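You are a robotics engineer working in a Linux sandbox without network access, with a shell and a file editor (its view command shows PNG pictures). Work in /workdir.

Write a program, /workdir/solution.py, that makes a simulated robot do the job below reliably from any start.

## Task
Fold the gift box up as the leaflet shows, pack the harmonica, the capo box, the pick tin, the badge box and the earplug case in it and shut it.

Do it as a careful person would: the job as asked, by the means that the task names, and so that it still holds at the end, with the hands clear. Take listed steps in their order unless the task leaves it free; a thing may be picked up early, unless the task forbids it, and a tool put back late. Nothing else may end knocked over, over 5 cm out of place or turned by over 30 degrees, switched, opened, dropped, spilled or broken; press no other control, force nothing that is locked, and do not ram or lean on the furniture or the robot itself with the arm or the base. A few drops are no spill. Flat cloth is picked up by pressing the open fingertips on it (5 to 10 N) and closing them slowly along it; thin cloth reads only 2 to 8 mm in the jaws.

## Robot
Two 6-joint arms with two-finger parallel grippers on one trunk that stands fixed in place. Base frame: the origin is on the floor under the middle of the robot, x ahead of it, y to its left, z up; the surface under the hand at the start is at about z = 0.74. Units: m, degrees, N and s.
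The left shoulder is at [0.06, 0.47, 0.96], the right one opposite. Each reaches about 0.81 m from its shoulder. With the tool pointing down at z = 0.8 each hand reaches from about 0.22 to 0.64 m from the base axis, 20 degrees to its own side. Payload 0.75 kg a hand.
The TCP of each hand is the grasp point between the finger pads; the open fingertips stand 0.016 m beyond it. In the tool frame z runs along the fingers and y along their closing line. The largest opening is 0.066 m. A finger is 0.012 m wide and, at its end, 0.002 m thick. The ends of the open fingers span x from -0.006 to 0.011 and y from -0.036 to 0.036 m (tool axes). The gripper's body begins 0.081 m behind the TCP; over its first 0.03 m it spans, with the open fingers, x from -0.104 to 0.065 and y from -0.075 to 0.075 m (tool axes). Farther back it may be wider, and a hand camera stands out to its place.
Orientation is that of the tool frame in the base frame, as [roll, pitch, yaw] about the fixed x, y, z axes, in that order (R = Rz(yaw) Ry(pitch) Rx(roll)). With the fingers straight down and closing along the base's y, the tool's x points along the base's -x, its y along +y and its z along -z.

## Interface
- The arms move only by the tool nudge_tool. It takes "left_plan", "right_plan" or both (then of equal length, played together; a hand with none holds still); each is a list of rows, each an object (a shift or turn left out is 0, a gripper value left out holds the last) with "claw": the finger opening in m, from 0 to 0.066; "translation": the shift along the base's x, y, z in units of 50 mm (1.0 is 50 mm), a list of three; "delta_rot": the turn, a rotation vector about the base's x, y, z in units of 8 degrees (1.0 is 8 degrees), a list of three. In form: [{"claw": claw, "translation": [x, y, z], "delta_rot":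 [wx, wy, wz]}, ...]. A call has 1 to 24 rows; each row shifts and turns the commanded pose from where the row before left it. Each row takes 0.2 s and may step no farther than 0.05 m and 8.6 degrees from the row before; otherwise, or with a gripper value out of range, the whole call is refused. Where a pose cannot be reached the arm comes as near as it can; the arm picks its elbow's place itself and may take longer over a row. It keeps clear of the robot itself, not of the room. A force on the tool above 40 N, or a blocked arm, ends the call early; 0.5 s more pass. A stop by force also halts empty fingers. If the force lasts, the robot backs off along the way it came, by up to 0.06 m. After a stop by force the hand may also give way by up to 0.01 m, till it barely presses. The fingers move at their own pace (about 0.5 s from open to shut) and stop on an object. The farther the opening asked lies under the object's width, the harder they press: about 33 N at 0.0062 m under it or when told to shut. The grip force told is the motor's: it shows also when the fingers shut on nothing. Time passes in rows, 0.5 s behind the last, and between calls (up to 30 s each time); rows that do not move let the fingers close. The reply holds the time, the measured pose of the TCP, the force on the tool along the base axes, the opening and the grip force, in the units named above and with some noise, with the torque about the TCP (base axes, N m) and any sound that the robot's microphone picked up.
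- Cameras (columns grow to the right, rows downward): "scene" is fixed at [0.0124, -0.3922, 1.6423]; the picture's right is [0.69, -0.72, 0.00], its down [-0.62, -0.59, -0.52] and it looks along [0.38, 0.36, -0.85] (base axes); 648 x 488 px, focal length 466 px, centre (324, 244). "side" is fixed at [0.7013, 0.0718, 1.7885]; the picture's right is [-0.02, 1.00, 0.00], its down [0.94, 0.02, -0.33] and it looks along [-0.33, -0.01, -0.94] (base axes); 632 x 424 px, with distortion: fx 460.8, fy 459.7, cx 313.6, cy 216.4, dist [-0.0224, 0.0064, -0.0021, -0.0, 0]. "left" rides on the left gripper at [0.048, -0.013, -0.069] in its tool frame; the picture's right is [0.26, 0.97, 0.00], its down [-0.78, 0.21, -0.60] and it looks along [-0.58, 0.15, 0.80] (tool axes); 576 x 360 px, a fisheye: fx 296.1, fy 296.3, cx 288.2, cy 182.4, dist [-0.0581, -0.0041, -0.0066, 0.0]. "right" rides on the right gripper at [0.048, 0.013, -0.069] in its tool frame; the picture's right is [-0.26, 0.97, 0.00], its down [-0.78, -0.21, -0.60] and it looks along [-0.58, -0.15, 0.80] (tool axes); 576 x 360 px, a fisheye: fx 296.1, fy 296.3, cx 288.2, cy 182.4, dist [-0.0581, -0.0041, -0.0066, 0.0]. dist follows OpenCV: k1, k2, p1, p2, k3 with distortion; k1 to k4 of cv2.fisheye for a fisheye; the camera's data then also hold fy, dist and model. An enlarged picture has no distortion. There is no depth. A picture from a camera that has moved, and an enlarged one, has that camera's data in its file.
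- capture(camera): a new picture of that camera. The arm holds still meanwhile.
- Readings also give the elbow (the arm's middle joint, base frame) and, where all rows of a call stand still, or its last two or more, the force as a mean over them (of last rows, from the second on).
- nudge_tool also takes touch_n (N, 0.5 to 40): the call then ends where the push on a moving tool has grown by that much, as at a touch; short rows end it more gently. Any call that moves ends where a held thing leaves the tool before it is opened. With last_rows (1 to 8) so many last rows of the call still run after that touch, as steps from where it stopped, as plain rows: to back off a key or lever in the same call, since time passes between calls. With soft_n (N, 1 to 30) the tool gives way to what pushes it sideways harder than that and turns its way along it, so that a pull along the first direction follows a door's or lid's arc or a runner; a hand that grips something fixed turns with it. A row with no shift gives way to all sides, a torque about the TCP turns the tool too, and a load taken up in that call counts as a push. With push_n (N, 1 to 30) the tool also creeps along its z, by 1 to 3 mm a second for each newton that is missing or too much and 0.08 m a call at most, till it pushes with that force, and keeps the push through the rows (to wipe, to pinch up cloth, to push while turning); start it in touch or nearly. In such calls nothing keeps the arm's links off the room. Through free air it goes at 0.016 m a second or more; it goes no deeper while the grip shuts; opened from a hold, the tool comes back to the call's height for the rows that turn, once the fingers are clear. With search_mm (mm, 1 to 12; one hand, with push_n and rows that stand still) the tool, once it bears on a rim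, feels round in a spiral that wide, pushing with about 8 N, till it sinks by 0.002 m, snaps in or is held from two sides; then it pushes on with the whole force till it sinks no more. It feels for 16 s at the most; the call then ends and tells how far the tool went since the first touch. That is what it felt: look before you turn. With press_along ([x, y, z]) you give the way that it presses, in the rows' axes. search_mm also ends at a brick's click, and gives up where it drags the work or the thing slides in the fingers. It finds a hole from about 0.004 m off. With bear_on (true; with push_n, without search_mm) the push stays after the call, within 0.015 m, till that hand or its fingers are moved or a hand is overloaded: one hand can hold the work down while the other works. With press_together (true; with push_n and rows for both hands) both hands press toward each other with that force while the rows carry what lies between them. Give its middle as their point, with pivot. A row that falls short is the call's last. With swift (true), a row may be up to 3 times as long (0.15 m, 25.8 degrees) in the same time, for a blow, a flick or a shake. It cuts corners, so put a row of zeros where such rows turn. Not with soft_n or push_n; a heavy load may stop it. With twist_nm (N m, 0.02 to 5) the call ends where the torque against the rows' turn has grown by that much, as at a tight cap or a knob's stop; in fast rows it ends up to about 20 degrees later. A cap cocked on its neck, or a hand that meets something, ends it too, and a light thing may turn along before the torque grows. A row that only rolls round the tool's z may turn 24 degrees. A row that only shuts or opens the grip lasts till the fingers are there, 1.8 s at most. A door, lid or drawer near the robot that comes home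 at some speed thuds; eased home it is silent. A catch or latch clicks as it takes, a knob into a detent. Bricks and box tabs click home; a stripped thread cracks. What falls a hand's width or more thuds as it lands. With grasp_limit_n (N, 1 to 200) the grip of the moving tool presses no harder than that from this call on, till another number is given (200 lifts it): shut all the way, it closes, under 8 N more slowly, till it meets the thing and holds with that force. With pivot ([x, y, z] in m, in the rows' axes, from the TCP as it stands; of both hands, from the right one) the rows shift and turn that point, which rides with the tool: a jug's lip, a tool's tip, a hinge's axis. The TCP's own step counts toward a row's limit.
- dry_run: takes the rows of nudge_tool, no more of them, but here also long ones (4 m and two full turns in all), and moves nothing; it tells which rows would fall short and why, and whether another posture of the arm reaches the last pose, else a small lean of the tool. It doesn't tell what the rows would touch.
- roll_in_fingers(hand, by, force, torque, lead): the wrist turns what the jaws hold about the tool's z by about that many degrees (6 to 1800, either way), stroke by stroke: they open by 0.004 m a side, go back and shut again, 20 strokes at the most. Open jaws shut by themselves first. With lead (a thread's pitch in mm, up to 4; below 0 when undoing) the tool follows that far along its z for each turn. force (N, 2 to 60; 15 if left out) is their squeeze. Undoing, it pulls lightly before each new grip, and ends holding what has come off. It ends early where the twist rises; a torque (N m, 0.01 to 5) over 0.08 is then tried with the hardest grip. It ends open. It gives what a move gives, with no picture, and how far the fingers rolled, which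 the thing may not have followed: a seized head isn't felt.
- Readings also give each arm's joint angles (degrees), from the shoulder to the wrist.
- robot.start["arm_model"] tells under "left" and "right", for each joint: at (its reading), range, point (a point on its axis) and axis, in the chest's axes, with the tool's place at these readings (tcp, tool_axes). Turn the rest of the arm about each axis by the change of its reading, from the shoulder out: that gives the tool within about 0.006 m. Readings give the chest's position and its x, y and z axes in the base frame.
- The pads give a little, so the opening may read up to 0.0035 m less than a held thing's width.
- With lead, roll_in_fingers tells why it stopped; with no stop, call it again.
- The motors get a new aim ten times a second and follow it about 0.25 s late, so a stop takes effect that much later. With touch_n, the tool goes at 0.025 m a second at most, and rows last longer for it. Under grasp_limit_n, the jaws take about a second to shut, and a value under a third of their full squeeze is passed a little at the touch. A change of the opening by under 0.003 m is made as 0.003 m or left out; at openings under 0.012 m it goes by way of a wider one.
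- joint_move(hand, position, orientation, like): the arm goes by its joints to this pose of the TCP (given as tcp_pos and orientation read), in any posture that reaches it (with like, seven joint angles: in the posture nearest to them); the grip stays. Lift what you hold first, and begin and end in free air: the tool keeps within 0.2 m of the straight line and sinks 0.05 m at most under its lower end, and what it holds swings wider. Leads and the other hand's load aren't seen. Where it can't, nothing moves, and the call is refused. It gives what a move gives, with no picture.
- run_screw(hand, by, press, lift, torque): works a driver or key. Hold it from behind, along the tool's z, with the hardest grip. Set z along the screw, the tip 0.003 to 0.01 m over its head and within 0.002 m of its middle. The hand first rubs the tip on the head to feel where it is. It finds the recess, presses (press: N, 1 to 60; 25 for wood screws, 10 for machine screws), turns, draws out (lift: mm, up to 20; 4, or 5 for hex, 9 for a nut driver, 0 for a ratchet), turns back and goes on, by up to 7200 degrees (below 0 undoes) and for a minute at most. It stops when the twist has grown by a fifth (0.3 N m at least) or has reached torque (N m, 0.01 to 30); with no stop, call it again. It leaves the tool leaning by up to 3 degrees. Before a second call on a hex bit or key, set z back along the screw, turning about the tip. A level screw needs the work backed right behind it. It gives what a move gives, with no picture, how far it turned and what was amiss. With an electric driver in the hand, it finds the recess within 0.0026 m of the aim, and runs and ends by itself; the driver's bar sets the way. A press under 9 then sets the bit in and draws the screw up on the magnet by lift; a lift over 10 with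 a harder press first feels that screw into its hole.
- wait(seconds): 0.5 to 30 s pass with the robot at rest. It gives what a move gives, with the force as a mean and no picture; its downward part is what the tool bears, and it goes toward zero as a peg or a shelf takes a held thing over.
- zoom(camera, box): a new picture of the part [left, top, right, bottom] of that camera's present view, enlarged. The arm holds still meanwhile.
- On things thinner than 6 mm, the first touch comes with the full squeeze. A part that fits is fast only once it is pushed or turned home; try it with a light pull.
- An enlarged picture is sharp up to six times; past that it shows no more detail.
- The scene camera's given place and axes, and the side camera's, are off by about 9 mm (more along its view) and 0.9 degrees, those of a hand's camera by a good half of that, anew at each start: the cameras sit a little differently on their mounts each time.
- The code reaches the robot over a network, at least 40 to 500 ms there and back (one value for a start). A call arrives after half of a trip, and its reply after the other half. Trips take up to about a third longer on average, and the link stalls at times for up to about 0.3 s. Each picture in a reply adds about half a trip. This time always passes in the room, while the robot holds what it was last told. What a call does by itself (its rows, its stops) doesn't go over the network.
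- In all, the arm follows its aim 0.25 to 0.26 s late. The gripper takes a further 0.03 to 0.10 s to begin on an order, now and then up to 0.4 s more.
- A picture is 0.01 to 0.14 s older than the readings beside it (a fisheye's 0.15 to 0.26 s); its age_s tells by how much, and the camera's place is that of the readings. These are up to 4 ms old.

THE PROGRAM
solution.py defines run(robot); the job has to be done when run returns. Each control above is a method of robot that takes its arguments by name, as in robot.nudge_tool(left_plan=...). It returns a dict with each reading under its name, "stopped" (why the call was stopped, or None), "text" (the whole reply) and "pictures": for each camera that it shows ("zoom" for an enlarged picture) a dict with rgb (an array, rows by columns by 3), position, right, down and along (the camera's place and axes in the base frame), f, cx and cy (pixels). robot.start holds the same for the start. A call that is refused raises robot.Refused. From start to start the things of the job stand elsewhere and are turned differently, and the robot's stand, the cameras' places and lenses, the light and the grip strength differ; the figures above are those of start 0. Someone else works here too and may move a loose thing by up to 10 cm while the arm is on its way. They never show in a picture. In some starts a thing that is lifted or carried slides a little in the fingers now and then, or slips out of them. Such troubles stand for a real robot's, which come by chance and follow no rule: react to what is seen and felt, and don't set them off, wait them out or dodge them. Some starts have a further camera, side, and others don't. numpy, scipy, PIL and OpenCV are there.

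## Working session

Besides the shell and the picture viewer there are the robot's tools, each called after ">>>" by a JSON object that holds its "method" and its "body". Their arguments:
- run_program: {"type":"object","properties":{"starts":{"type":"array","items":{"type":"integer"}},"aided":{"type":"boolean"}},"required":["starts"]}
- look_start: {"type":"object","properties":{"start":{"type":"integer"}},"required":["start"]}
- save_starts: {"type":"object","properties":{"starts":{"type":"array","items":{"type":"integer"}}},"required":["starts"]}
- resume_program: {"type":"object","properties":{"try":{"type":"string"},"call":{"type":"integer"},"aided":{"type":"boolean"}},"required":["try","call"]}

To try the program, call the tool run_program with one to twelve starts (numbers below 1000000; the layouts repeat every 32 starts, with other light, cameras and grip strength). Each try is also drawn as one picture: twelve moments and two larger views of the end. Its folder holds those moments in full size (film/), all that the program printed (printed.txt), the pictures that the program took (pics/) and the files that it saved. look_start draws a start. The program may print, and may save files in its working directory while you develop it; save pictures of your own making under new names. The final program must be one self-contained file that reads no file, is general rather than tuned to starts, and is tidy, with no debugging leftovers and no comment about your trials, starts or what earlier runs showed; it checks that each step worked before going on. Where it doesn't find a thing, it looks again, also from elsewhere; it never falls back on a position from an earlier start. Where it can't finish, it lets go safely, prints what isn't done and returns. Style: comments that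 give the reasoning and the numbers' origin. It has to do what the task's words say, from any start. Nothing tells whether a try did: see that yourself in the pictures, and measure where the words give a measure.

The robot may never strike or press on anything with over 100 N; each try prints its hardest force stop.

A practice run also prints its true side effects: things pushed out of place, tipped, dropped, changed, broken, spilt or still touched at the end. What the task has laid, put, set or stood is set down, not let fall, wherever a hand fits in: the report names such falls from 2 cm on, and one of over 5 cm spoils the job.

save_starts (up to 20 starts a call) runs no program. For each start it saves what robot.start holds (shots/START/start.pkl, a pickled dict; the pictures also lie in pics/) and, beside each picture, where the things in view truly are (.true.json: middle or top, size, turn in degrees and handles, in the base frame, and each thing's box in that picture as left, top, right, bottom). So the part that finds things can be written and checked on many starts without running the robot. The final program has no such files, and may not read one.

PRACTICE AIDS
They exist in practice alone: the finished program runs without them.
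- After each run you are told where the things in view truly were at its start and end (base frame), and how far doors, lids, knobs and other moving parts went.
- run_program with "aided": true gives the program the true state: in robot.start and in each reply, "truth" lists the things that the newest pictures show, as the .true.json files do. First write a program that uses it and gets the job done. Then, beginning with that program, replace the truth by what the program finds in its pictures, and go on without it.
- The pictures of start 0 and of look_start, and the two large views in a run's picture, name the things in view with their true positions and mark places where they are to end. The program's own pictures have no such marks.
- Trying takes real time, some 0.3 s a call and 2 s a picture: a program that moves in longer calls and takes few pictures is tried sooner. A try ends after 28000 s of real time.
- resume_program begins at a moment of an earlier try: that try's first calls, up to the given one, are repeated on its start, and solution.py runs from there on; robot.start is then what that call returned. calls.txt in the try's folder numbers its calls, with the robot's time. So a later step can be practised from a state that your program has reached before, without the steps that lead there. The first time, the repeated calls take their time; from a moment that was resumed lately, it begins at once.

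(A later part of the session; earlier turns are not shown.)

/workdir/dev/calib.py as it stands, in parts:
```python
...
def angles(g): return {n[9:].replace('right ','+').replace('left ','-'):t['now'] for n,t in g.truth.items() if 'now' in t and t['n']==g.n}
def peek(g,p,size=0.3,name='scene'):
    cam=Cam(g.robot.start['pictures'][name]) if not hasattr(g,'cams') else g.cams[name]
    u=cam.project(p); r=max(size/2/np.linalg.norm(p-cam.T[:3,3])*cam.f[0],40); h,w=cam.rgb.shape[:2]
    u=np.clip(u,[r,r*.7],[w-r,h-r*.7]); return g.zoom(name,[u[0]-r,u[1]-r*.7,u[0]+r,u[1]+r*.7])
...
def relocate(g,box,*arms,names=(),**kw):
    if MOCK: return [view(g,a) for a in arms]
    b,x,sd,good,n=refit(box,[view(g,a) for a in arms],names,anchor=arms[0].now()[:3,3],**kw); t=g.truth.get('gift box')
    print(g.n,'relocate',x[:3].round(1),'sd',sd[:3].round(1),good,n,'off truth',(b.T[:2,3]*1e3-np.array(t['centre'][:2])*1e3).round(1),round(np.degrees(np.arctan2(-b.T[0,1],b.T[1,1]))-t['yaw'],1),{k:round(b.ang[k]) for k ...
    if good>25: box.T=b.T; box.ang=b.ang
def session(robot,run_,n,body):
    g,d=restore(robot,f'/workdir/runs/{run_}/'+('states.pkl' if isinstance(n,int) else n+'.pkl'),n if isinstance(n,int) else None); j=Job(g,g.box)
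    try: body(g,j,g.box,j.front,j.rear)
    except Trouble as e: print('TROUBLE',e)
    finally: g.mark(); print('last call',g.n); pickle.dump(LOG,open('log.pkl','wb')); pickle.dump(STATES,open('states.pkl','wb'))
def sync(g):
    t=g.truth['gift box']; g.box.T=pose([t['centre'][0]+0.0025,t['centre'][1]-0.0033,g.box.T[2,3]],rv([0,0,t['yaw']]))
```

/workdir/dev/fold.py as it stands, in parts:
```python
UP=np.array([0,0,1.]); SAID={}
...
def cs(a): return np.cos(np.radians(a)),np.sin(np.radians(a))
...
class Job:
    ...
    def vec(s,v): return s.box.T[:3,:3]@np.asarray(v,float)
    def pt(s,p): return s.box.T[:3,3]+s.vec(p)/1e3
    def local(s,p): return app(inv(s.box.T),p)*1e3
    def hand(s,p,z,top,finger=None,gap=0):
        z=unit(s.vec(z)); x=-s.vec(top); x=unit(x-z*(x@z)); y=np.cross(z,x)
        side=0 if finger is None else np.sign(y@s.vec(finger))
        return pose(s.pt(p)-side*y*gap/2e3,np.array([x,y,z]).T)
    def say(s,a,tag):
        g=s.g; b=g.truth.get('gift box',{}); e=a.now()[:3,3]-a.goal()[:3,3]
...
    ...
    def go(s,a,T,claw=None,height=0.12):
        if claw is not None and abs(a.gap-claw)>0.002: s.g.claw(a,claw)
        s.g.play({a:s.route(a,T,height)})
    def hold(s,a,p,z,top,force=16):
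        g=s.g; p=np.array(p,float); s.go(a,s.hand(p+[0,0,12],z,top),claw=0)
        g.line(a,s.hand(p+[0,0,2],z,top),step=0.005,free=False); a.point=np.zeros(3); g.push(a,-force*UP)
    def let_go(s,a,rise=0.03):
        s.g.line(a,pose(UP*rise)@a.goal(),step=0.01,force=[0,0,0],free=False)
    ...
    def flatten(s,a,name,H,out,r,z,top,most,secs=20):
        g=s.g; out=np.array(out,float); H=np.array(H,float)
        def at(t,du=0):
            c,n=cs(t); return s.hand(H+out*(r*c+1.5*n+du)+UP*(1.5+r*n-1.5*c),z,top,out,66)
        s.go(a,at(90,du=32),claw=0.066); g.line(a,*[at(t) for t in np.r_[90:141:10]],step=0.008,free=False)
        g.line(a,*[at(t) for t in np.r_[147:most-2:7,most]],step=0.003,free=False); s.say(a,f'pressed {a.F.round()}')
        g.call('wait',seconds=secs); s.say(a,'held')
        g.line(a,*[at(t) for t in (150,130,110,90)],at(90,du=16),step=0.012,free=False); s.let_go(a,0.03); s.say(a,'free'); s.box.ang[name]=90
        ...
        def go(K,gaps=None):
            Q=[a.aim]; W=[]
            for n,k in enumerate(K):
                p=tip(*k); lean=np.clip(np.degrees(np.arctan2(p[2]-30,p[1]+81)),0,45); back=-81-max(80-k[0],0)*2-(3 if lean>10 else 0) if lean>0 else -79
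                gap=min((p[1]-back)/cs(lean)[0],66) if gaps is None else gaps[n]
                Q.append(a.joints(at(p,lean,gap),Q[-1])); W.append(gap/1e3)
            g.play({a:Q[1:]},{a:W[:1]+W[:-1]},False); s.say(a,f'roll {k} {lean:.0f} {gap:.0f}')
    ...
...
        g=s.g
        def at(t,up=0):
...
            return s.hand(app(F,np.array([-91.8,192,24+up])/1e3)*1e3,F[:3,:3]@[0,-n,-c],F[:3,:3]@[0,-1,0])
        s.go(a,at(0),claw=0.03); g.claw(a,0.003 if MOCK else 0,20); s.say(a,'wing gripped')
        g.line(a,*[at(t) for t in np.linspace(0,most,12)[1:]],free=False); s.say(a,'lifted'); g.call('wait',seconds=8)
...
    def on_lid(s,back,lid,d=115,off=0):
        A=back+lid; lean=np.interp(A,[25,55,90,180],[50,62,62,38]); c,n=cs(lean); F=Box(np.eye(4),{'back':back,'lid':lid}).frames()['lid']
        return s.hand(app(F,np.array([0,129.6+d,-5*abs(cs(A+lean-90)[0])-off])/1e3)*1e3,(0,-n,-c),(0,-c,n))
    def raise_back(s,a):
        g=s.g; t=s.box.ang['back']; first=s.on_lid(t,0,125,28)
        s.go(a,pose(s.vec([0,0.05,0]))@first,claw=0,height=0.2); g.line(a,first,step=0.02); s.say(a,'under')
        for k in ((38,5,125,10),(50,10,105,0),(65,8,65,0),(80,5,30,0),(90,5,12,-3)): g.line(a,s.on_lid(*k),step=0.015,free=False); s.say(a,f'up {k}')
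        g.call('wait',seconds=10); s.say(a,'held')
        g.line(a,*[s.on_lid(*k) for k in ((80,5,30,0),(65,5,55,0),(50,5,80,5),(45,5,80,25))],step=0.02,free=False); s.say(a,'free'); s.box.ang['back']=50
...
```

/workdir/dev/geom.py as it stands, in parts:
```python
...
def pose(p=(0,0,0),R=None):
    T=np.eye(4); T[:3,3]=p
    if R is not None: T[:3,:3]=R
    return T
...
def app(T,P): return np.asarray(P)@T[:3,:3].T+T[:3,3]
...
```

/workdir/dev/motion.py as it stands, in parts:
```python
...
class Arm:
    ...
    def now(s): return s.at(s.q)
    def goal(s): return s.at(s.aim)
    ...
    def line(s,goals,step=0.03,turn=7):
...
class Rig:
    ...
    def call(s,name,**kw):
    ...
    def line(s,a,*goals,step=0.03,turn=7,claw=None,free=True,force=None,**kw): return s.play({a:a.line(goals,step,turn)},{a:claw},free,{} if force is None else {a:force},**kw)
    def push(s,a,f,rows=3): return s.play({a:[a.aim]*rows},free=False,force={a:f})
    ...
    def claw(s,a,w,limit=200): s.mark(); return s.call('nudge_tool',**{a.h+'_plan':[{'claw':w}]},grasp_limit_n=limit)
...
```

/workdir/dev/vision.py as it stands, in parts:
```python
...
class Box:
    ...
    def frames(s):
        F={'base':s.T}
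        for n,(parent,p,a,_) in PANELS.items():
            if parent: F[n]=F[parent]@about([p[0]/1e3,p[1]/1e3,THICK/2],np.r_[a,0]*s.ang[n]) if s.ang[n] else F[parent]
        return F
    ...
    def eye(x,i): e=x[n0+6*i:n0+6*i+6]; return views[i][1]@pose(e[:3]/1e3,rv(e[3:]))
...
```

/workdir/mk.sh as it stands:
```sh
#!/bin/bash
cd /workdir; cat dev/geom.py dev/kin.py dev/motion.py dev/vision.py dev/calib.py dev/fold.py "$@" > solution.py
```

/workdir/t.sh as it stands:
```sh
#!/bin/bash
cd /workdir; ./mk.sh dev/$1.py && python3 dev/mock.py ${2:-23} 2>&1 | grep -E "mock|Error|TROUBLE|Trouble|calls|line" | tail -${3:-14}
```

>>> {"method": "resume_program", "body": {"try": "052_start23", "call": 441, "aided": true}}

```text
start 23: the program ran to its end; ended at 1136 s after 20 calls; force stops 0; side effects: gift box lid is still touched; picture: runs/053_start23/film.png
truly, at the start (base frame, m): gift box middle [0.388, -0.06, 0.741], turned -4.0 degrees; harmonica middle [0.428, -0.369, 0.75], turned -20.0 degrees; gift box inside top [0.388, -0.059, 0.743], turned -4.0 degrees; capo box middle [0.598, -0.346, 0.75], turned 98.0 degrees; pick tin middle [0.325, -0.477, 0.749], turned 149.0 degrees; badge box middle [0.291, 0.298, 0.749], turned 172.0 degrees; earplug case middle [0.473, 0.441, 0.75], turned -24.0 degrees; gift box inner wall middle [0.375, -0.222, 0.741], turned to -0.0 degrees (shut 90.0, open 0.0); gift box wall top middle [0.378, -0.193, 0.741], turned to -0.0 degrees (shut 90.0, open 0.0); gift box front wall middle [0.38, -0.163, 0.741], turned to -0.0 degrees (shut 90.0, open 0.0); gift box right front ear middle [0.503, -0.172, 0.741], turned to -0.0 degrees (shut 90.0, open 0.0); gift box left front ear middle [0.257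, -0.153, 0.741], turned to -0.0 degrees (shut 90.0, open 0.0); gift box left back ear middle [0.273, 0.051, 0.741], turned to 0.0 degrees (shut 90.0, open 0.0); gift box left lid wing middle [0.291, 0.152, 0.741], turned to 0.0 degrees (shut 90.0, open 0.0); gift box left side middle [0.265, -0.051, 0.741], turned to 0.0 degrees (shut 90.0, open 0.0); gift box back wall middle [0.395, 0.043, 0.741], turned to -0.0 degrees (shut 90.0, open 0.0)
truly, at the end (base frame, m): gift box middle [0.398, -0.09, 0.742], turned -3.0 degrees; harmonica middle [0.424, -0.359, 0.75], turned -20.0 degrees; gift box inside top [0.398, -0.089, 0.743], turned -3.0 degrees; capo box middle [0.598, -0.346, 0.75], turned 98.0 degrees; pick tin middle [0.325, -0.477, 0.749], turned 149.0 degrees; badge box middle [0.291, 0.298, 0.749], turned 172.0 degrees; earplug case middle [0.473, 0.441, 0.75], turned -24.0 degrees; gift box lid middle [0.398, -0.078, 0.818], turned to 75.2 degrees (shut 90.0, open 0.0); gift box wall top middle [0.394, -0.164, 0.795], turned to 87.8 degrees (shut 90.0, open 0.0); gift box lid flap middle [0.395, -0.153, 0.82], turned to 89.4 degrees (shut 90.0, open 0.0); gift box front wall middle [0.394, -0.167, 0.768], turned to 89.5 degrees (shut 90.0, open 0.0); gift box inner wall middle [0.394, -0.16, 0.769], turned to 91.5 degrees (shut 90.0, open 0.0); gift box right lid wing middle [0.488, -0.092, 0.8], turned to 95.7 degrees (shut 90.0, open 0.0); gift box left lid wing middle [0.306, -0.083, 0.8], turned to 90.1 degrees (shut 90.0, open 0.0); gift box back wall middle [0.402, -0.012, 0.768], turned to 85.8 degrees (shut 90.0, open 0.0); gift box right side middle [0.494, -0.095, 0.768], turned to 89.5 degrees (shut 90.0, open 0.0)
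truly, parts that move: gift box inner wall turns from 90 (shut) to 0 (open) degrees: -0 at the start, -0 to 91.5 on the way, 91.5 at the end; gift box wall top turns from 90 (shut) to 0 (open) degrees: -0 at the start, -0 to 87.8 on the way, 87.8 at the end; gift box front wall turns from 90 (shut) to 0 (open) degrees: -0 at the start, -0 to 90.5 on the way, 89.5 at the end; gift box right front ear turns from 90 (shut) to 0 (open) degrees: -0 at the start, -0 to -0 on the way, -0 at the end; gift box left front ear turns from 90 (shut) to 0 (open) degrees: -0 at the start, -0 to 90.8 on the way, 89.6 at the end; gift box left back ear turns from 90 (shut) to 0 (open) degrees: 0 at the start, 0 to 90.1 on the way, 90.1 at the end; gift box left lid wing turns from 90 (shut) to 0 (open) degrees: 0 at the start, 0 to 95.2 on the way, 90.1 at the end; gift box left side turns from 90 (shut) to 0 (open) degrees: 0 at the start, 0 to 89.4 on the way, 89.1 at the end
443 62 [ 3 -1  5] gap 0.0 [0.403, -0.076, 0.743] -2.0 inner wall:91 wall top:88 front wall:90 -front ear:90 -lid wing:90 back wall:90 lid flap:89 lid:60 +lid wing:96
445 let go [ 1 -2  4] gap 0.0 [0.401, -0.079, 0.741] -2.0 
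446 let go [ 1 -3  4] gap 0.0 [0.401, -0.083, 0.742] -2.0 
447 62 [ 1 -1  5] gap 0.0 [0.399, -0.09, 0.741] -3.0 lid:58
449 pushed [ 1 -3 -2] gap 0.0 [0.399, -0.09, 0.741] -3.0 lid flap:115 +side:89
450 (66, 106, 29) [ 2 -1 -2] gap 0.0 [0.399, -0.09, 0.741] -3.0 lid flap:118 lid:62
451 (70, 105, 27) [ 2  0 -2] gap 0.0 [0.399, -0.09, 0.741] -3.0 lid:66
452 (74, 105, 24) [ 1  0 -1] gap 0.0 [0.4, -0.089, 0.741] -3.0 lid:70
453 (77, 104, 20) [ 0  0 -1] gap 0.0 [0.4, -0.089, 0.741] -3.0 lid:72
454 away [2 3 1] gap 0.0 [0.4, -0.089, 0.741] -3.0 lid flap:98
455 82 [-17.  22.   4.] [ 2 -2  7] gap 0.0 [0.4, -0.089, 0.741] -3.0 lid:78
456 87 [-18.  24.   4.] [ 2 -3  7] gap 0.0 [0.4, -0.089, 0.741] -3.0 lid flap:96 lid:83
457 90 [-19.  24.   4.] [ 2 -3  6] gap 0.0 [0.4, -0.089, 0.741] -3.0 lid flap:94 lid:86
458 12 [-1  0 -4] gap 0.0 [0.398, -0.087, 0.741] -3.0 lid flap:89 lid:92
459 off [-1 -2 -4] gap 0.0 [0.398, -0.088, 0.741] -3.0 back wall:87 lid flap:92 lid:86
460 off [ 0 -2 -2] gap 0.0 [0.398, -0.09, 0.742] -3.0 lid flap:90 lid:75
last call 461
```

```bash
cd /workdir && cat > dev/e21.py <<'E'
def body(g,j,box,F,B):
    j.say(B,'start')
    for f in (18,24,30): g.push(B,-f*UP); j.say(B,f'{f} {B.F.round()} {j.local(B.now()[:3,3]).round(1)} {angles(g)}')
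    g.call('wait',seconds=30); j.say(B,'held'); peek(g,j.pt((0,0,60)),0.4)
    j.let_go(B,0.015); j.say(B,'off');  j.let_go(B,0.02); j.say(B,'off'); j.let_go(B,0.06); j.say(B,'off'); print(angles(g))
def run(robot): session(robot,'053_start23',458,body)
E
./t.sh e21 23 5
```

```text
   ## mock call 461 {'lforearm-flap': 10, 'left r': 566, 'lfish-back ear-': 14}
   ## mock call 464 {'lfish-back ear-': 13, 'lforearm-flap': 12, 'left r': 568}
   ## mock call 465 {'left r': 569}
   ## mock call 466 {'left r': 577}
calls 8 time 37.0
```

>>> {"method": "resume_program", "body": {"try": "053_start23", "call": 458, "aided": true}}

```text
start 23: the program ran to its end; ended at 1172 s after 8 calls; force stops 0; side effects: gift box lid is still touched; picture: runs/054_start23/film.png
truly, at the start (base frame, m): gift box middle [0.388, -0.06, 0.741], turned -4.0 degrees; harmonica middle [0.428, -0.369, 0.75], turned -20.0 degrees; gift box inside top [0.388, -0.059, 0.743], turned -4.0 degrees; capo box middle [0.598, -0.346, 0.75], turned 98.0 degrees; pick tin middle [0.325, -0.477, 0.749], turned 149.0 degrees; badge box middle [0.291, 0.298, 0.749], turned 172.0 degrees; earplug case middle [0.473, 0.441, 0.75], turned -24.0 degrees; gift box inner wall middle [0.375, -0.222, 0.741], turned to -0.0 degrees (shut 90.0, open 0.0); gift box wall top middle [0.378, -0.193, 0.741], turned to -0.0 degrees (shut 90.0, open 0.0); gift box front wall middle [0.38, -0.163, 0.741], turned to -0.0 degrees (shut 90.0, open 0.0); gift box right front ear middle [0.503, -0.172, 0.741], turned to -0.0 degrees (shut 90.0, open 0.0); gift box left front ear middle [0.257, -0.153, 0.741], turned to -0.0 degrees (shut 90.0, open 0.0); gift box left back ear middle [0.273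, 0.051, 0.741], turned to 0.0 degrees (shut 90.0, open 0.0); gift box left lid wing middle [0.291, 0.152, 0.741], turned to 0.0 degrees (shut 90.0, open 0.0); gift box left side middle [0.265, -0.051, 0.741], turned to 0.0 degrees (shut 90.0, open 0.0); gift box back wall middle [0.395, 0.043, 0.741], turned to -0.0 degrees (shut 90.0, open 0.0)
truly, at the end (base frame, m): gift box middle [0.397, -0.09, 0.742], turned -3.0 degrees; harmonica middle [0.424, -0.359, 0.75], turned -20.0 degrees; gift box inside top [0.397, -0.088, 0.743], turned -3.0 degrees; capo box middle [0.598, -0.346, 0.75], turned 98.0 degrees; pick tin middle [0.325, -0.477, 0.749], turned 149.0 degrees; badge box middle [0.291, 0.298, 0.749], turned 172.0 degrees; earplug case middle [0.473, 0.441, 0.75], turned -24.0 degrees; gift box lid flap middle [0.396, -0.125, 0.874], turned to 89.2 degrees (shut 90.0, open 0.0); gift box wall top middle [0.394, -0.163, 0.795], turned to 87.7 degrees (shut 90.0, open 0.0); gift box front wall middle [0.394, -0.167, 0.768], turned to 89.5 degrees (shut 90.0, open 0.0); gift box inner wall middle [0.394, -0.16, 0.769], turned to 91.5 degrees (shut 90.0, open 0.0); gift box lid middle [0.399, -0.057, 0.842], turned to 57.4 degrees (shut 90.0, open 0.0); gift box right lid wing middle [0.488, -0.077, 0.829], turned to 95.7 degrees (shut 90.0, open 0.0); gift box left lid wing middle [0.306, -0.069, 0.829], turned to 90.1 degrees (shut 90.0, open 0.0); gift box right side middle [0.494, -0.095, 0.768], turned to 89.7 degrees (shut 90.0, open 0.0); gift box back wall middle [0.401, -0.009, 0.768], turned to 80.1 degrees (shut 90.0, open 0.0)
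truly, parts that move: gift box inner wall turns from 90 (shut) to 0 (open) degrees: -0 at the start, -0 to 91.5 on the way, 91.5 at the end; gift box wall top turns from 90 (shut) to 0 (open) degrees: -0 at the start, -0 to 87.8 on the way, 87.7 at the end; gift box front wall turns from 90 (shut) to 0 (open) degrees: -0 at the start, -0 to 90.5 on the way, 89.5 at the end; gift box right front ear turns from 90 (shut) to 0 (open) degrees: -0 at the start, -0 to -0 on the way, -0 at the end; gift box left front ear turns from 90 (shut) to 0 (open) degrees: -0 at the start, -0 to 90.8 on the way, 89.6 at the end; gift box left back ear turns from 90 (shut) to 0 (open) degrees: 0 at the start, 0 to 0 on the way, 0 at the end; gift box left lid wing turns from 90 (shut) to 0 (open) degrees: 0 at the start, 0 to 90.1 on the way, 90.1 at the end; gift box left side turns from 90 (shut) to 0 (open) degrees: 0 at the start, 0 to 0 on the way, 0 at the end
458 start [-1  0 -4] gap 0.0 [0.398, -0.087, 0.741] -3.0 inner wall:92 wall top:88 front wall:90 -lid wing:90 back wall:90 lid flap:89 lid:92 +lid wing:96 +side:90
459 18 [ 11. -14.  13.] [ -0.9 -23.3  54.8] {'inner wall': 91.5, 'wall top': 87.8, 'front wall': 89.5, '-front ear': 89.6, 'back wall': 90.2, 'lid flap': 89.1, 'lid': 92.4, '+lid wing': 95.7, '+side': 89.5} [-1  0 -4] gap 0.0 [0.398, -0.087, 0.741] -3.0 -front ear:90
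460 24 [  7. -10.  16.] [ -0.8 -23.   54.7] {'inner wall': 91.5, 'wall top': 87.8, 'front wall': 89.5, '-front ear': 89.6, 'back wall': 90.0, 'lid flap': 88.7, 'lid': 92.7, '+lid wing': 95.7, '+side': 89.5} [-1  1 -4] gap 0.0 [0.398, -0.087, 0.741] -3.0 
461 30 [ 16. -20.  23.] [ -0.8 -22.4  54.7] {'inner wall': 91.5, 'wall top': 87.8, 'front wall': 89.5, '-front ear': 89.6, 'back wall': 89.4, 'lid flap': 88.0, 'lid': 93.3, '+lid wing': 95.7, '+side': 89.6} [-1  1 -4] gap 0.0 [0.398, -0.087, 0.741] -3.0 
462 held [-1  2 -4] gap 0.0 [0.398, -0.087, 0.741] -3.0 back wall:88 lid flap:87 lid:94
464 off [-1 -2 -2] gap 0.0 [0.397, -0.087, 0.741] -3.0 lid flap:92 lid:86
465 off [-2 -2 -1] gap 0.0 [0.397, -0.088, 0.742] -3.0 back wall:86 lid flap:90 lid:75
466 off [-3 -1 -3] gap 0.0 [0.397, -0.09, 0.742] -3.0 lid:57
{'inner wall': 91.5, 'wall top': 87.7, 'front wall': 89.5, '-front ear': 89.6, '-lid wing': 90.1, 'lid flap': 89.2, 'lid': 57.4, '+lid wing': 95.7, '+side': 89.7}
last call 466
```

```bash
cd /workdir && cat >> dev/fold.py <<'E'
    def sweep_flap(s,a,most=98):
        g=s.g
        def at(t,r=36,off=0):
            F=Box(np.eye(4),{'flap':t}).frames()['flap']; c,n=cs(np.interp(t,[30,90],[45,35]))
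            return s.hand(app(F,np.array([0,272.7+r,-2-off])/1e3)*1e3,(0,-n,-c),(1,0,0))
        t=s.box.ang['flap']; c,n=cs(45); low=lambda y:s.hand((0,y,6),(0,-n,-c),(1,0,0))
        s.go(a,low(330),claw=0); g.line(a,low(305),step=0.008,free=False); s.say(a,'under flap')
        g.line(a,at(55,36,6),*[at(t) for t in np.linspace(65,most,5)],step=0.008,free=False); s.say(a,'flap over')
        g.line(a,at(75),at(60,36,8),step=0.012,free=False); g.line(a,pose(s.vec([0,0.03,0.04]))@a.goal()); s.say(a,'flap free'); s.box.ang['flap']=52
E
cat > dev/e22.py <<'E'
def body(g,j,box,F,B):
    g.push(B,-3*UP,2); g.claw(B,0.066); j.let_go(B,0.07); box.ang['flap']=30
    j.go(B,j.hand((0,240,130),(0,0,-1),(0,-1,0)),claw=0.066); relocate(g,box,B,names=['wing-','wing+','flap'])
    j.hold(F,(0,45,0),(0,0.35,-1),(1,0,0),20)
    j.flatten(B,'wing-',(-91.8,215,0),(-1,0,0),38,(0,-0.1,-1),(0,-1,0),155)
    j.flatten(B,'wing+',(91.8,215,0),(1,0,0),38,(0,-0.1,-1),(0,-1,0),155)
    j.sweep_flap(B)
    j.let_go(F,0.02); j.hold(F,(0,-25,0),(0,0,-1),(1,0,0),18); MOCK or sync(g)
    j.lift_lid(B); MOCK or sync(g); j.raise_back(B); MOCK or sync(g)
    j.let_go(F,0.02); j.hold(F,(0,-73,54),(0,1,-1),(1,0,0),12)
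    for K in ([(k,5) for k in range(45,91,8)],[(90,k) for k in range(10,47,6)],[(90,52),(90,57)]): g.line(B,*[j.on_lid(*k,85) for k in K],free=False); j.say(B,f'{K[-1]}')
def run(robot): session(robot,'048_start23',375,body)
E
./t.sh e22 23 40 | grep -v "rbar-"
```

```text
   ## mock call 420 {'lfish-flap': 10}
   ## mock call 421 {'lfish-flap': 9}
   ## mock call 425 {'lfish-flap': 4, 'lbar-flap': 12}
   ## mock call 430 {'lfish-lid': 4, 'lbar-flap': 4, 'lfish-flap': 4, 'lmotor-flap': 11}
   ## mock call 431 {'lfish-lid': 4, 'lbar-flap': 12, 'lfish-flap': 8, 'lmotor-flap': 4, 'lwrist-flap': 9}
calls 57 time 144.00000000000003
```

```bash
cd /workdir; ls; cat dev/e22.py; wc -l dev/*.py; cat t.sh mk.sh
```

```text
dev
mk.sh
mont.py
pics
runs
shots
solution.py
start0
t.sh
tmp
def body(g,j,box,F,B):
    g.push(B,-3*UP,2); g.claw(B,0.066); j.let_go(B,0.07); box.ang['flap']=30
    j.go(B,j.hand((0,240,130),(0,0,-1),(0,-1,0)),claw=0.066); relocate(g,box,B,names=['wing-','wing+','flap'])
    j.hold(F,(0,45,0),(0,0.35,-1),(1,0,0),20)
    j.flatten(B,'wing-',(-91.8,215,0),(-1,0,0),38,(0,-0.1,-1),(0,-1,0),155)
    j.flatten(B,'wing+',(91.8,215,0),(1,0,0),38,(0,-0.1,-1),(0,-1,0),155)
    j.sweep_flap(B)
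    j.let_go(F,0.02); j.hold(F,(0,-25,0),(0,0,-1),(1,0,0),18); MOCK or sync(g)
    j.lift_lid(B); MOCK or sync(g); j.raise_back(B); MOCK or sync(g)
    j.let_go(F,0.02); j.hold(F,(0,-73,54),(0,1,-1),(1,0,0),12)
    for K in ([(k,5) for k in range(45,91,8)],[(90,k) for k in range(10,47,6)],[(90,52),(90,57)]): g.line(B,*[j.on_lid(*k,85) for k in K],free=False); j.say(B,f'{K[-1]}')
def run(robot): session(robot,'048_start23',375,body)
   37 dev/base.py
   64 dev/calib.py
   17 dev/e1.py
   20 dev/e10.py
    9 dev/e11.py
   14 dev/e12.py
   11 dev/e13.py
   18 dev/e14.py
    5 dev/e15.py
    8 dev/e16.py
   10 dev/e17.py
   13 dev/e18.py
    9 dev/e19.py
   18 dev/e2.py
   12 dev/e20.py
    6 dev/e21.py
   12 dev/e22.py
   22 dev/e3.py
   12 dev/e4.py
   16 dev/e5.py
   18 dev/e6.py
   21 dev/e7.py
   17 dev/e8.py
   26 dev/e9.py
  166 dev/fold.py
   61 dev/geom.py
   26 dev/kin.py
   53 dev/mock.py
  120 dev/motion.py
   29 dev/shape.py
  123 dev/vision.py
  993 total
#!/bin/bash
cd /workdir; ./mk.sh dev/$1.py && python3 dev/mock.py ${2:-23} 2>&1 | grep -E "mock|Error|TROUBLE|Trouble|calls|line" | tail -${3:-14}
#!/bin/bash
cd /workdir; cat dev/geom.py dev/kin.py dev/motion.py dev/vision.py dev/calib.py dev/fold.py "$@" > solution.py
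```

```bash
cd /workdir; cat dev/fold.py
```

```text
UP=np.array([0,0,1.]); SAID={}
def unit(v): v=np.asarray(v,float); return v/np.linalg.norm(v)
def cs(a): return np.cos(np.radians(a)),np.sin(np.radians(a))
def rest_after(angle): return 0.6*(angle-15)
class Job:
    def __init__(s,g,box):
        s.g=g; s.box=box
        s.front,s.rear=(g.R,g.L) if box.T[1,1]>0 else (g.L,g.R)
    def vec(s,v): return s.box.T[:3,:3]@np.asarray(v,float)
    def pt(s,p): return s.box.T[:3,3]+s.vec(p)/1e3
    def local(s,p): return app(inv(s.box.T),p)*1e3
    def hand(s,p,z,top,finger=None,gap=0):
        z=unit(s.vec(z)); x=-s.vec(top); x=unit(x-z*(x@z)); y=np.cross(z,x)
        side=0 if finger is None else np.sign(y@s.vec(finger))
        return pose(s.pt(p)-side*y*gap/2e3,np.array([x,y,z]).T)
    def say(s,a,tag):
        g=s.g; b=g.truth.get('gift box',{}); e=a.now()[:3,3]-a.goal()[:3,3]
        print(g.n,tag,(e*1e3).round().astype(int),f'gap {a.gap*1e3:.1f}',b.get('centre'),b.get('yaw'),' '.join(f'{k}:{v:.0f}' for k,v in angles(g).items() if abs(v-SAID.get(k,0))>1.5 and not SAID.update({k:v})))
    def route(s,a,T,height=0.12):
        here=a.goal(); z=TABLE+height
        def raised(T): return pose(UP*max(z-T[2,3],0))@T
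        Q=a.line([raised(here)]) if here[2,3]<z-0.002 else []
        keep=a.aim
        try:
            if Q: a.aim=Q[-1]
            Q+=a.swing(raised(T)); a.aim=Q[-1]
            if T[2,3]<z-0.002: Q+=a.line([T])
        finally: a.aim=keep
        return Q
    def go(s,a,T,claw=None,height=0.12):
        if claw is not None and abs(a.gap-claw)>0.002: s.g.claw(a,claw)
        s.g.play({a:s.route(a,T,height)})
    def hold(s,a,p,z,top,force=16):
        g=s.g; p=np.array(p,float); s.go(a,s.hand(p+[0,0,12],z,top),claw=0)
        g.line(a,s.hand(p+[0,0,2],z,top),step=0.005,free=False); a.point=np.zeros(3); g.push(a,-force*UP)
    def let_go(s,a,rise=0.03):
        s.g.line(a,pose(UP*rise)@a.goal(),step=0.01,force=[0,0,0],free=False)
    def crease(s,a,name,H,out,length,top,inset=6.5,tilt=0,most=45,names=(),enough=None):
        g=s.g; H=np.array(H,float); out=np.array(out,float); top=np.array(top,float); along=np.cross(UP,out); pin=H-out*inset+UP*2.5
        def at(lean,gap,z=0):
            c,n=cs(lean); d=out*n-UP*c; d=d*cs(tilt)[0]+along*cs(tilt)[1]
            y=out*c+UP*n; x=np.cross(y,d); x*=np.sign(x@top)
            return s.hand(pin+UP*(z+5*abs(cs(tilt)[1])),d,x,-out,gap)
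        def move(*goals,claw=None,force=None,**kw):
            S=[]
            for lean,gap,step in goals:
                n=int(max(abs(lean-now[0])/step,abs(gap-now[1])/10))+1; S+=list(np.linspace(now,[lean,gap],n+1)[1:]); now[:]=lean,gap
            a.point=app(inv(at(lean,gap)),s.pt(pin)); Q=[a.aim]
            for l,w in S: Q+=[a.joints(at(l,w),Q[-1])]
            if any(q is None for q in Q): raise Trouble('crease out of reach')
            g.play({a:Q[1:]},{a:claw},False,{} if force is None else {a:force},**kw)
        def lean_now(): y=a.now()[:3,1]; return np.degrees(np.arcsin(y[2]*np.sign(y@s.vec(out))))
        level=-1.9; now=[level,66]; N=14
        def grip(): return g.last[a.h+'_grasp_force']
        def strokes_():
            g.line(a,at(level,66,7),step=0.006); a.point=app(inv(a.goal()),s.pt(pin)); g.line(a,at(level,66),step=0.004,free=False)
            g.push(a,-N*UP); now[:]=level,66; s.say(a,f'down {lean_now():.1f}')
            for i in range(2):
                if abs(lean_now()-level)>0.35: move((now[0]+level-lean_now(),66,1)); s.say(a,f'level {lean_now():.1f}')
            for i in range(6):
                flat=s.box.ang[name]<8
                g.claw(a,(length-13)/1e3 if flat else 0,8); first=a.gap*1e3
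                if MOCK: first=(58,50,45,3)[i]; g.claw(a,first/1e3)
                move((now[0],first,1)); second=a.gap*1e3
                if second>6: move((18,second,1.5 if flat else 3),(29 if flat else 45,second,2 if flat else 3))
                s.say(a,f'pinch {first:.1f} {second:.1f} lean')
                if a.gap<0.0012 or flat and a.gap<(length-10)/1e3: return False
                if a.gap<0.02 and not enough:
                    if a.gap>0.005: move((15,3,5),force=-5*UP)
                    g.claw(a,0.003 if MOCK else 0,16); move((most,3,4),force=-8*UP); s.say(a,'clamp'); move((-10,3,6),force=-3*UP); s.box.ang[name]=70; return True
                s.box.ang[name]=11 if flat else 27 if i<2 else 38
                if a.gap<0.03: move((10,a.gap*1e3,5),force=-3*UP)
                else: g.push(a,-3*UP,2)
                move((level,66,5),claw=0.066)
                if enough and s.box.ang[name]>=enough: return True
                g.push(a,-N*UP,2)
        for attempt in range(4):
            s.go(a,at(level,66,28),claw=0.066); relocate(g,s.box,a,names=[*names,name][:len(names)+(attempt>0)])
            try: clamped=strokes_()
            except Trouble: clamped=False
            g.line(a,pose(UP*0.008)@a.goal(),step=0.003,force=[0,0,0],claw=min(a.gap+0.025,0.066) if 0.0012<a.gap<0.038 else None,free=False); s.let_go(a,0.07); s.say(a,'raised')
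            if clamped: return
        raise Trouble(name+' will not come up')
    def flatten(s,a,name,H,out,r,z,top,most,secs=20):
        g=s.g; out=np.array(out,float); H=np.array(H,float)
        def at(t,du=0):
            c,n=cs(t); return s.hand(H+out*(r*c+1.5*n+du)+UP*(1.5+r*n-1.5*c),z,top,out,66)
        s.go(a,at(90,du=32),claw=0.066); g.line(a,*[at(t) for t in np.r_[90:141:10]],step=0.008,free=False)
        g.line(a,*[at(t) for t in np.r_[147:most-2:7,most]],step=0.003,free=False); s.say(a,f'pressed {a.F.round()}')
        g.call('wait',seconds=secs); s.say(a,'held')
        g.line(a,*[at(t) for t in (150,130,110,90)],at(90,du=16),step=0.012,free=False); s.let_go(a,0.03); s.say(a,'free'); s.box.ang[name]=90
    def back_ear(s,a,sx,last=148,lean=27,secs=20):
        """pushes a back ear round with the shut fingertips"""
        g=s.g; name='back ear'+'-+'[sx>0]; H=np.array([sx*96.5,73.3,38]); z=s.toward(a,H,lean if sx>0 else 5); top=(-0.3,1,0) if sx>0 else (0,-1,0)
        R=s.box.T[:3,:3].T@s.hand(H,z,top)[:3,:3]
        tip=np.array([[x,y*(1.9+0.47*d),-d] for d in (0,15/cs(lean)[0]) for x in (5+0.18*d,-5-0.376*d) for y in (-1,1)])@R.T
        def at(t,off=0):
            c,n=cs(t); along=np.array([-sx*n,c,0]); normal=np.array([sx*c,n,0]); k=(tip@normal).argmin()
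            return s.hand(H+along*36+normal*(1.5+off)-tip[k]*[1,1,0],z,top)
        t=s.box.ang[name]; s.go(a,at(t,12),claw=0)
        g.line(a,*[at(t) for t in np.arange(last,t,-12)[::-1]],step=0.012,free=False); s.say(a,'ear over'); g.call('wait',seconds=secs); s.say(a,'held')
        g.line(a,*[at(t) for t in np.linspace(last,90,5)],at(90,10),step=0.015,free=False); s.let_go(a,0.05); s.say(a,'ear free'); s.box.ang[name]=90
    def toward(s,a,p,lean):
        """the tool's z, leaning back toward the arm's shoulder, in the box's axes"""
        d=p-s.local(SH[a.h]); d[2]=0; c,n=cs(lean); return unit(d)*n-UP*c
    def ear(s,a,end,sx,last=140,r=48,lean=12):
        """grips an ear low down and swings it round its crease; end -1 is the front"""
        g=s.g; side='side'+'-+'[sx>0]; name=('front','back')[end>0]+' ear'+'-+'[sx>0]
        def at(t,S=88,up=0):
            F=Box(np.eye(4),{side:S,name:t}).frames()[name]; p=app(F,np.array([sx*117,end*(73.3+r),1.5])/1e3)*1e3; n=F[:3,2]
            z=s.toward(a,p,lean); return s.hand(p+UP*up,z-n*(z@n),-sx*end*F[:3,1])
        t=max(s.box.ang[name],-15); s.go(a,at(t),claw=0.066); g.claw(a,0.003 if MOCK else 0); s.say(a,'ear gripped')
        g.line(a,*[at(t) for t in np.arange(last,t,-7)[::-1]],turn=8,free=False); g.call('wait',seconds=8); s.say(a,'ear over')
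        g.line(a,*[at(t) for t in np.linspace(last,105,4)],step=0.02,free=False); g.line(a,*[at(t) for t in (95,85,78)],step=0.02,claw=0.012,free=False); s.say(a,'ear back')
        g.claw(a,0.03); s.let_go(a,0.06); s.say(a,'ear free')
        s.box.ang[name]=76
    def roll(s,a,top):
        g=s.g; start=s.box.ang['inner']
        def tip(f,t,i,d=33):
            F=Box(np.eye(4),{'front':f,'top':t,'inner':i}).frames()['inner']; p=lambda d:app(F,[0,-0.1364-d/1e3,0])*1e3
            c,n=cs(70); return p(52)-(52-d)*np.array([0,-c,n]) if f+t+i<70 else p(d)
        def at(p,lean,gap): c,n=cs(lean); return s.hand(p,(0,n,-c),top,(0,c,n),gap)
        def go(K,gaps=None):
            Q=[a.aim]; W=[]
            for n,k in enumerate(K):
                p=tip(*k); lean=np.clip(np.degrees(np.arctan2(p[2]-30,p[1]+81)),0,45); back=-81-max(80-k[0],0)*2-(3 if lean>10 else 0) if lean>0 else -79
                gap=min((p[1]-back)/cs(lean)[0],66) if gaps is None else gaps[n]
                Q.append(a.joints(at(p,lean,gap),Q[-1])); W.append(gap/1e3)
            g.play({a:Q[1:]},{a:W[:1]+W[:-1]},False); s.say(a,f'roll {k} {lean:.0f} {gap:.0f}')
        def steps(n,*K): return np.concatenate([np.linspace(p,q,n+1)[1:] for p,q in zip(K,K[1:])])
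        p=tip(0,0,start); s.go(a,at(p+[0,-16,0],45,0),claw=0); g.line(a,at(p+[0,-3,0],45,0),step=0.007)
        go(steps(4,(0,0,start,33),(12,7,46,33),(35,11,55,33)),[0]*8)
        go([(35,11,55,33)]*9,[14,21,28,35,42,50,58,66,66])
        K=[(35,11,55,33),(50,12,57,33),(64,13,60,33),(74,15,65,33),(80,20,72,33),(83,26,82,34),(84,33,93,36),(85,42,106,39),(86,52,118,42),(88,60,119,42)]
        for p,q in zip(K,K[1:]): go(steps(4,p,q))
        g.line(a,s.hand((0,-73,16),(0,0,-1),top),claw=0.006,free=False); s.say(a,'pinched')
        g.line(a,s.hand((0,-73,7),(0,0,-1),top),step=0.003,free=False); s.say(a,'down')
    def lift_lid(s,a,most=54):
        g=s.g
        def at(t,up=0):
            F=Box(np.eye(4),{'back':t}).frames()['lid']; c,n=cs(38)
            return s.hand(app(F,np.array([-91.8,192,24+up])/1e3)*1e3,F[:3,:3]@[0,-n,-c],F[:3,:3]@[0,-1,0])
        s.go(a,at(0),claw=0.03); g.claw(a,0.003 if MOCK else 0,20); s.say(a,'wing gripped')
        g.line(a,*[at(t) for t in np.linspace(0,most,12)[1:]],free=False); s.say(a,'lifted'); g.call('wait',seconds=8)
        g.line(a,*[at(t) for t in np.linspace(most,30,6)[1:]],free=False); g.claw(a,0.03); g.line(a,at(30,45)); s.say(a,'released'); s.box.ang['back']=20
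    def on_lid(s,back,lid,d=115,off=0):
        A=back+lid; lean=np.interp(A,[25,55,90,180],[50,62,62,38]); c,n=cs(lean); F=Box(np.eye(4),{'back':back,'lid':lid}).frames()['lid']
        return s.hand(app(F,np.array([0,129.6+d,-5*abs(cs(A+lean-90)[0])-off])/1e3)*1e3,(0,-n,-c),(0,-c,n))
    def raise_back(s,a):
        g=s.g; t=s.box.ang['back']; first=s.on_lid(t,0,125,28)
        s.go(a,pose(s.vec([0,0.05,0]))@first,claw=0,height=0.2); g.line(a,first,step=0.02); s.say(a,'under')
        for k in ((38,5,125,10),(50,10,105,0),(65,8,65,0),(80,5,30,0),(90,5,12,-3)): g.line(a,s.on_lid(*k),step=0.015,free=False); s.say(a,f'up {k}')
        g.call('wait',seconds=10); s.say(a,'held')
        g.line(a,*[s.on_lid(*k) for k in ((80,5,30,0),(65,5,55,0),(50,5,80,5),(45,5,80,25))],step=0.02,free=False); s.say(a,'free'); s.box.ang['back']=50
    def on_flap(s,lid,flap,r,off=0):
        F=Box(np.eye(4),{'back':90,'lid':lid,'flap':flap}).frames()['flap']; c,n=cs(55)
        return s.hand(app(F,np.array([0,272.7+r,-3-off])/1e3)*1e3,(0,n,-c),(0,c,n))
    def sweep_flap(s,a,most=98):
        g=s.g
        def at(t,r=36,off=0):
            F=Box(np.eye(4),{'flap':t}).frames()['flap']; c,n=cs(np.interp(t,[30,90],[45,35]))
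            return s.hand(app(F,np.array([0,272.7+r,-2-off])/1e3)*1e3,(0,-n,-c),(1,0,0))
        t=s.box.ang['flap']; c,n=cs(45); low=lambda y:s.hand((0,y,6),(0,-n,-c),(1,0,0))
        s.go(a,low(330),claw=0); g.line(a,low(305),step=0.008,free=False); s.say(a,'under flap')
        g.line(a,at(55,36,6),*[at(t) for t in np.linspace(65,most,5)],step=0.008,free=False); s.say(a,'flap over')
        g.line(a,at(75),at(60,36,8),step=0.012,free=False); g.line(a,pose(s.vec([0,0.03,0.04]))@a.goal()); s.say(a,'flap free'); s.box.ang['flap']=52
```

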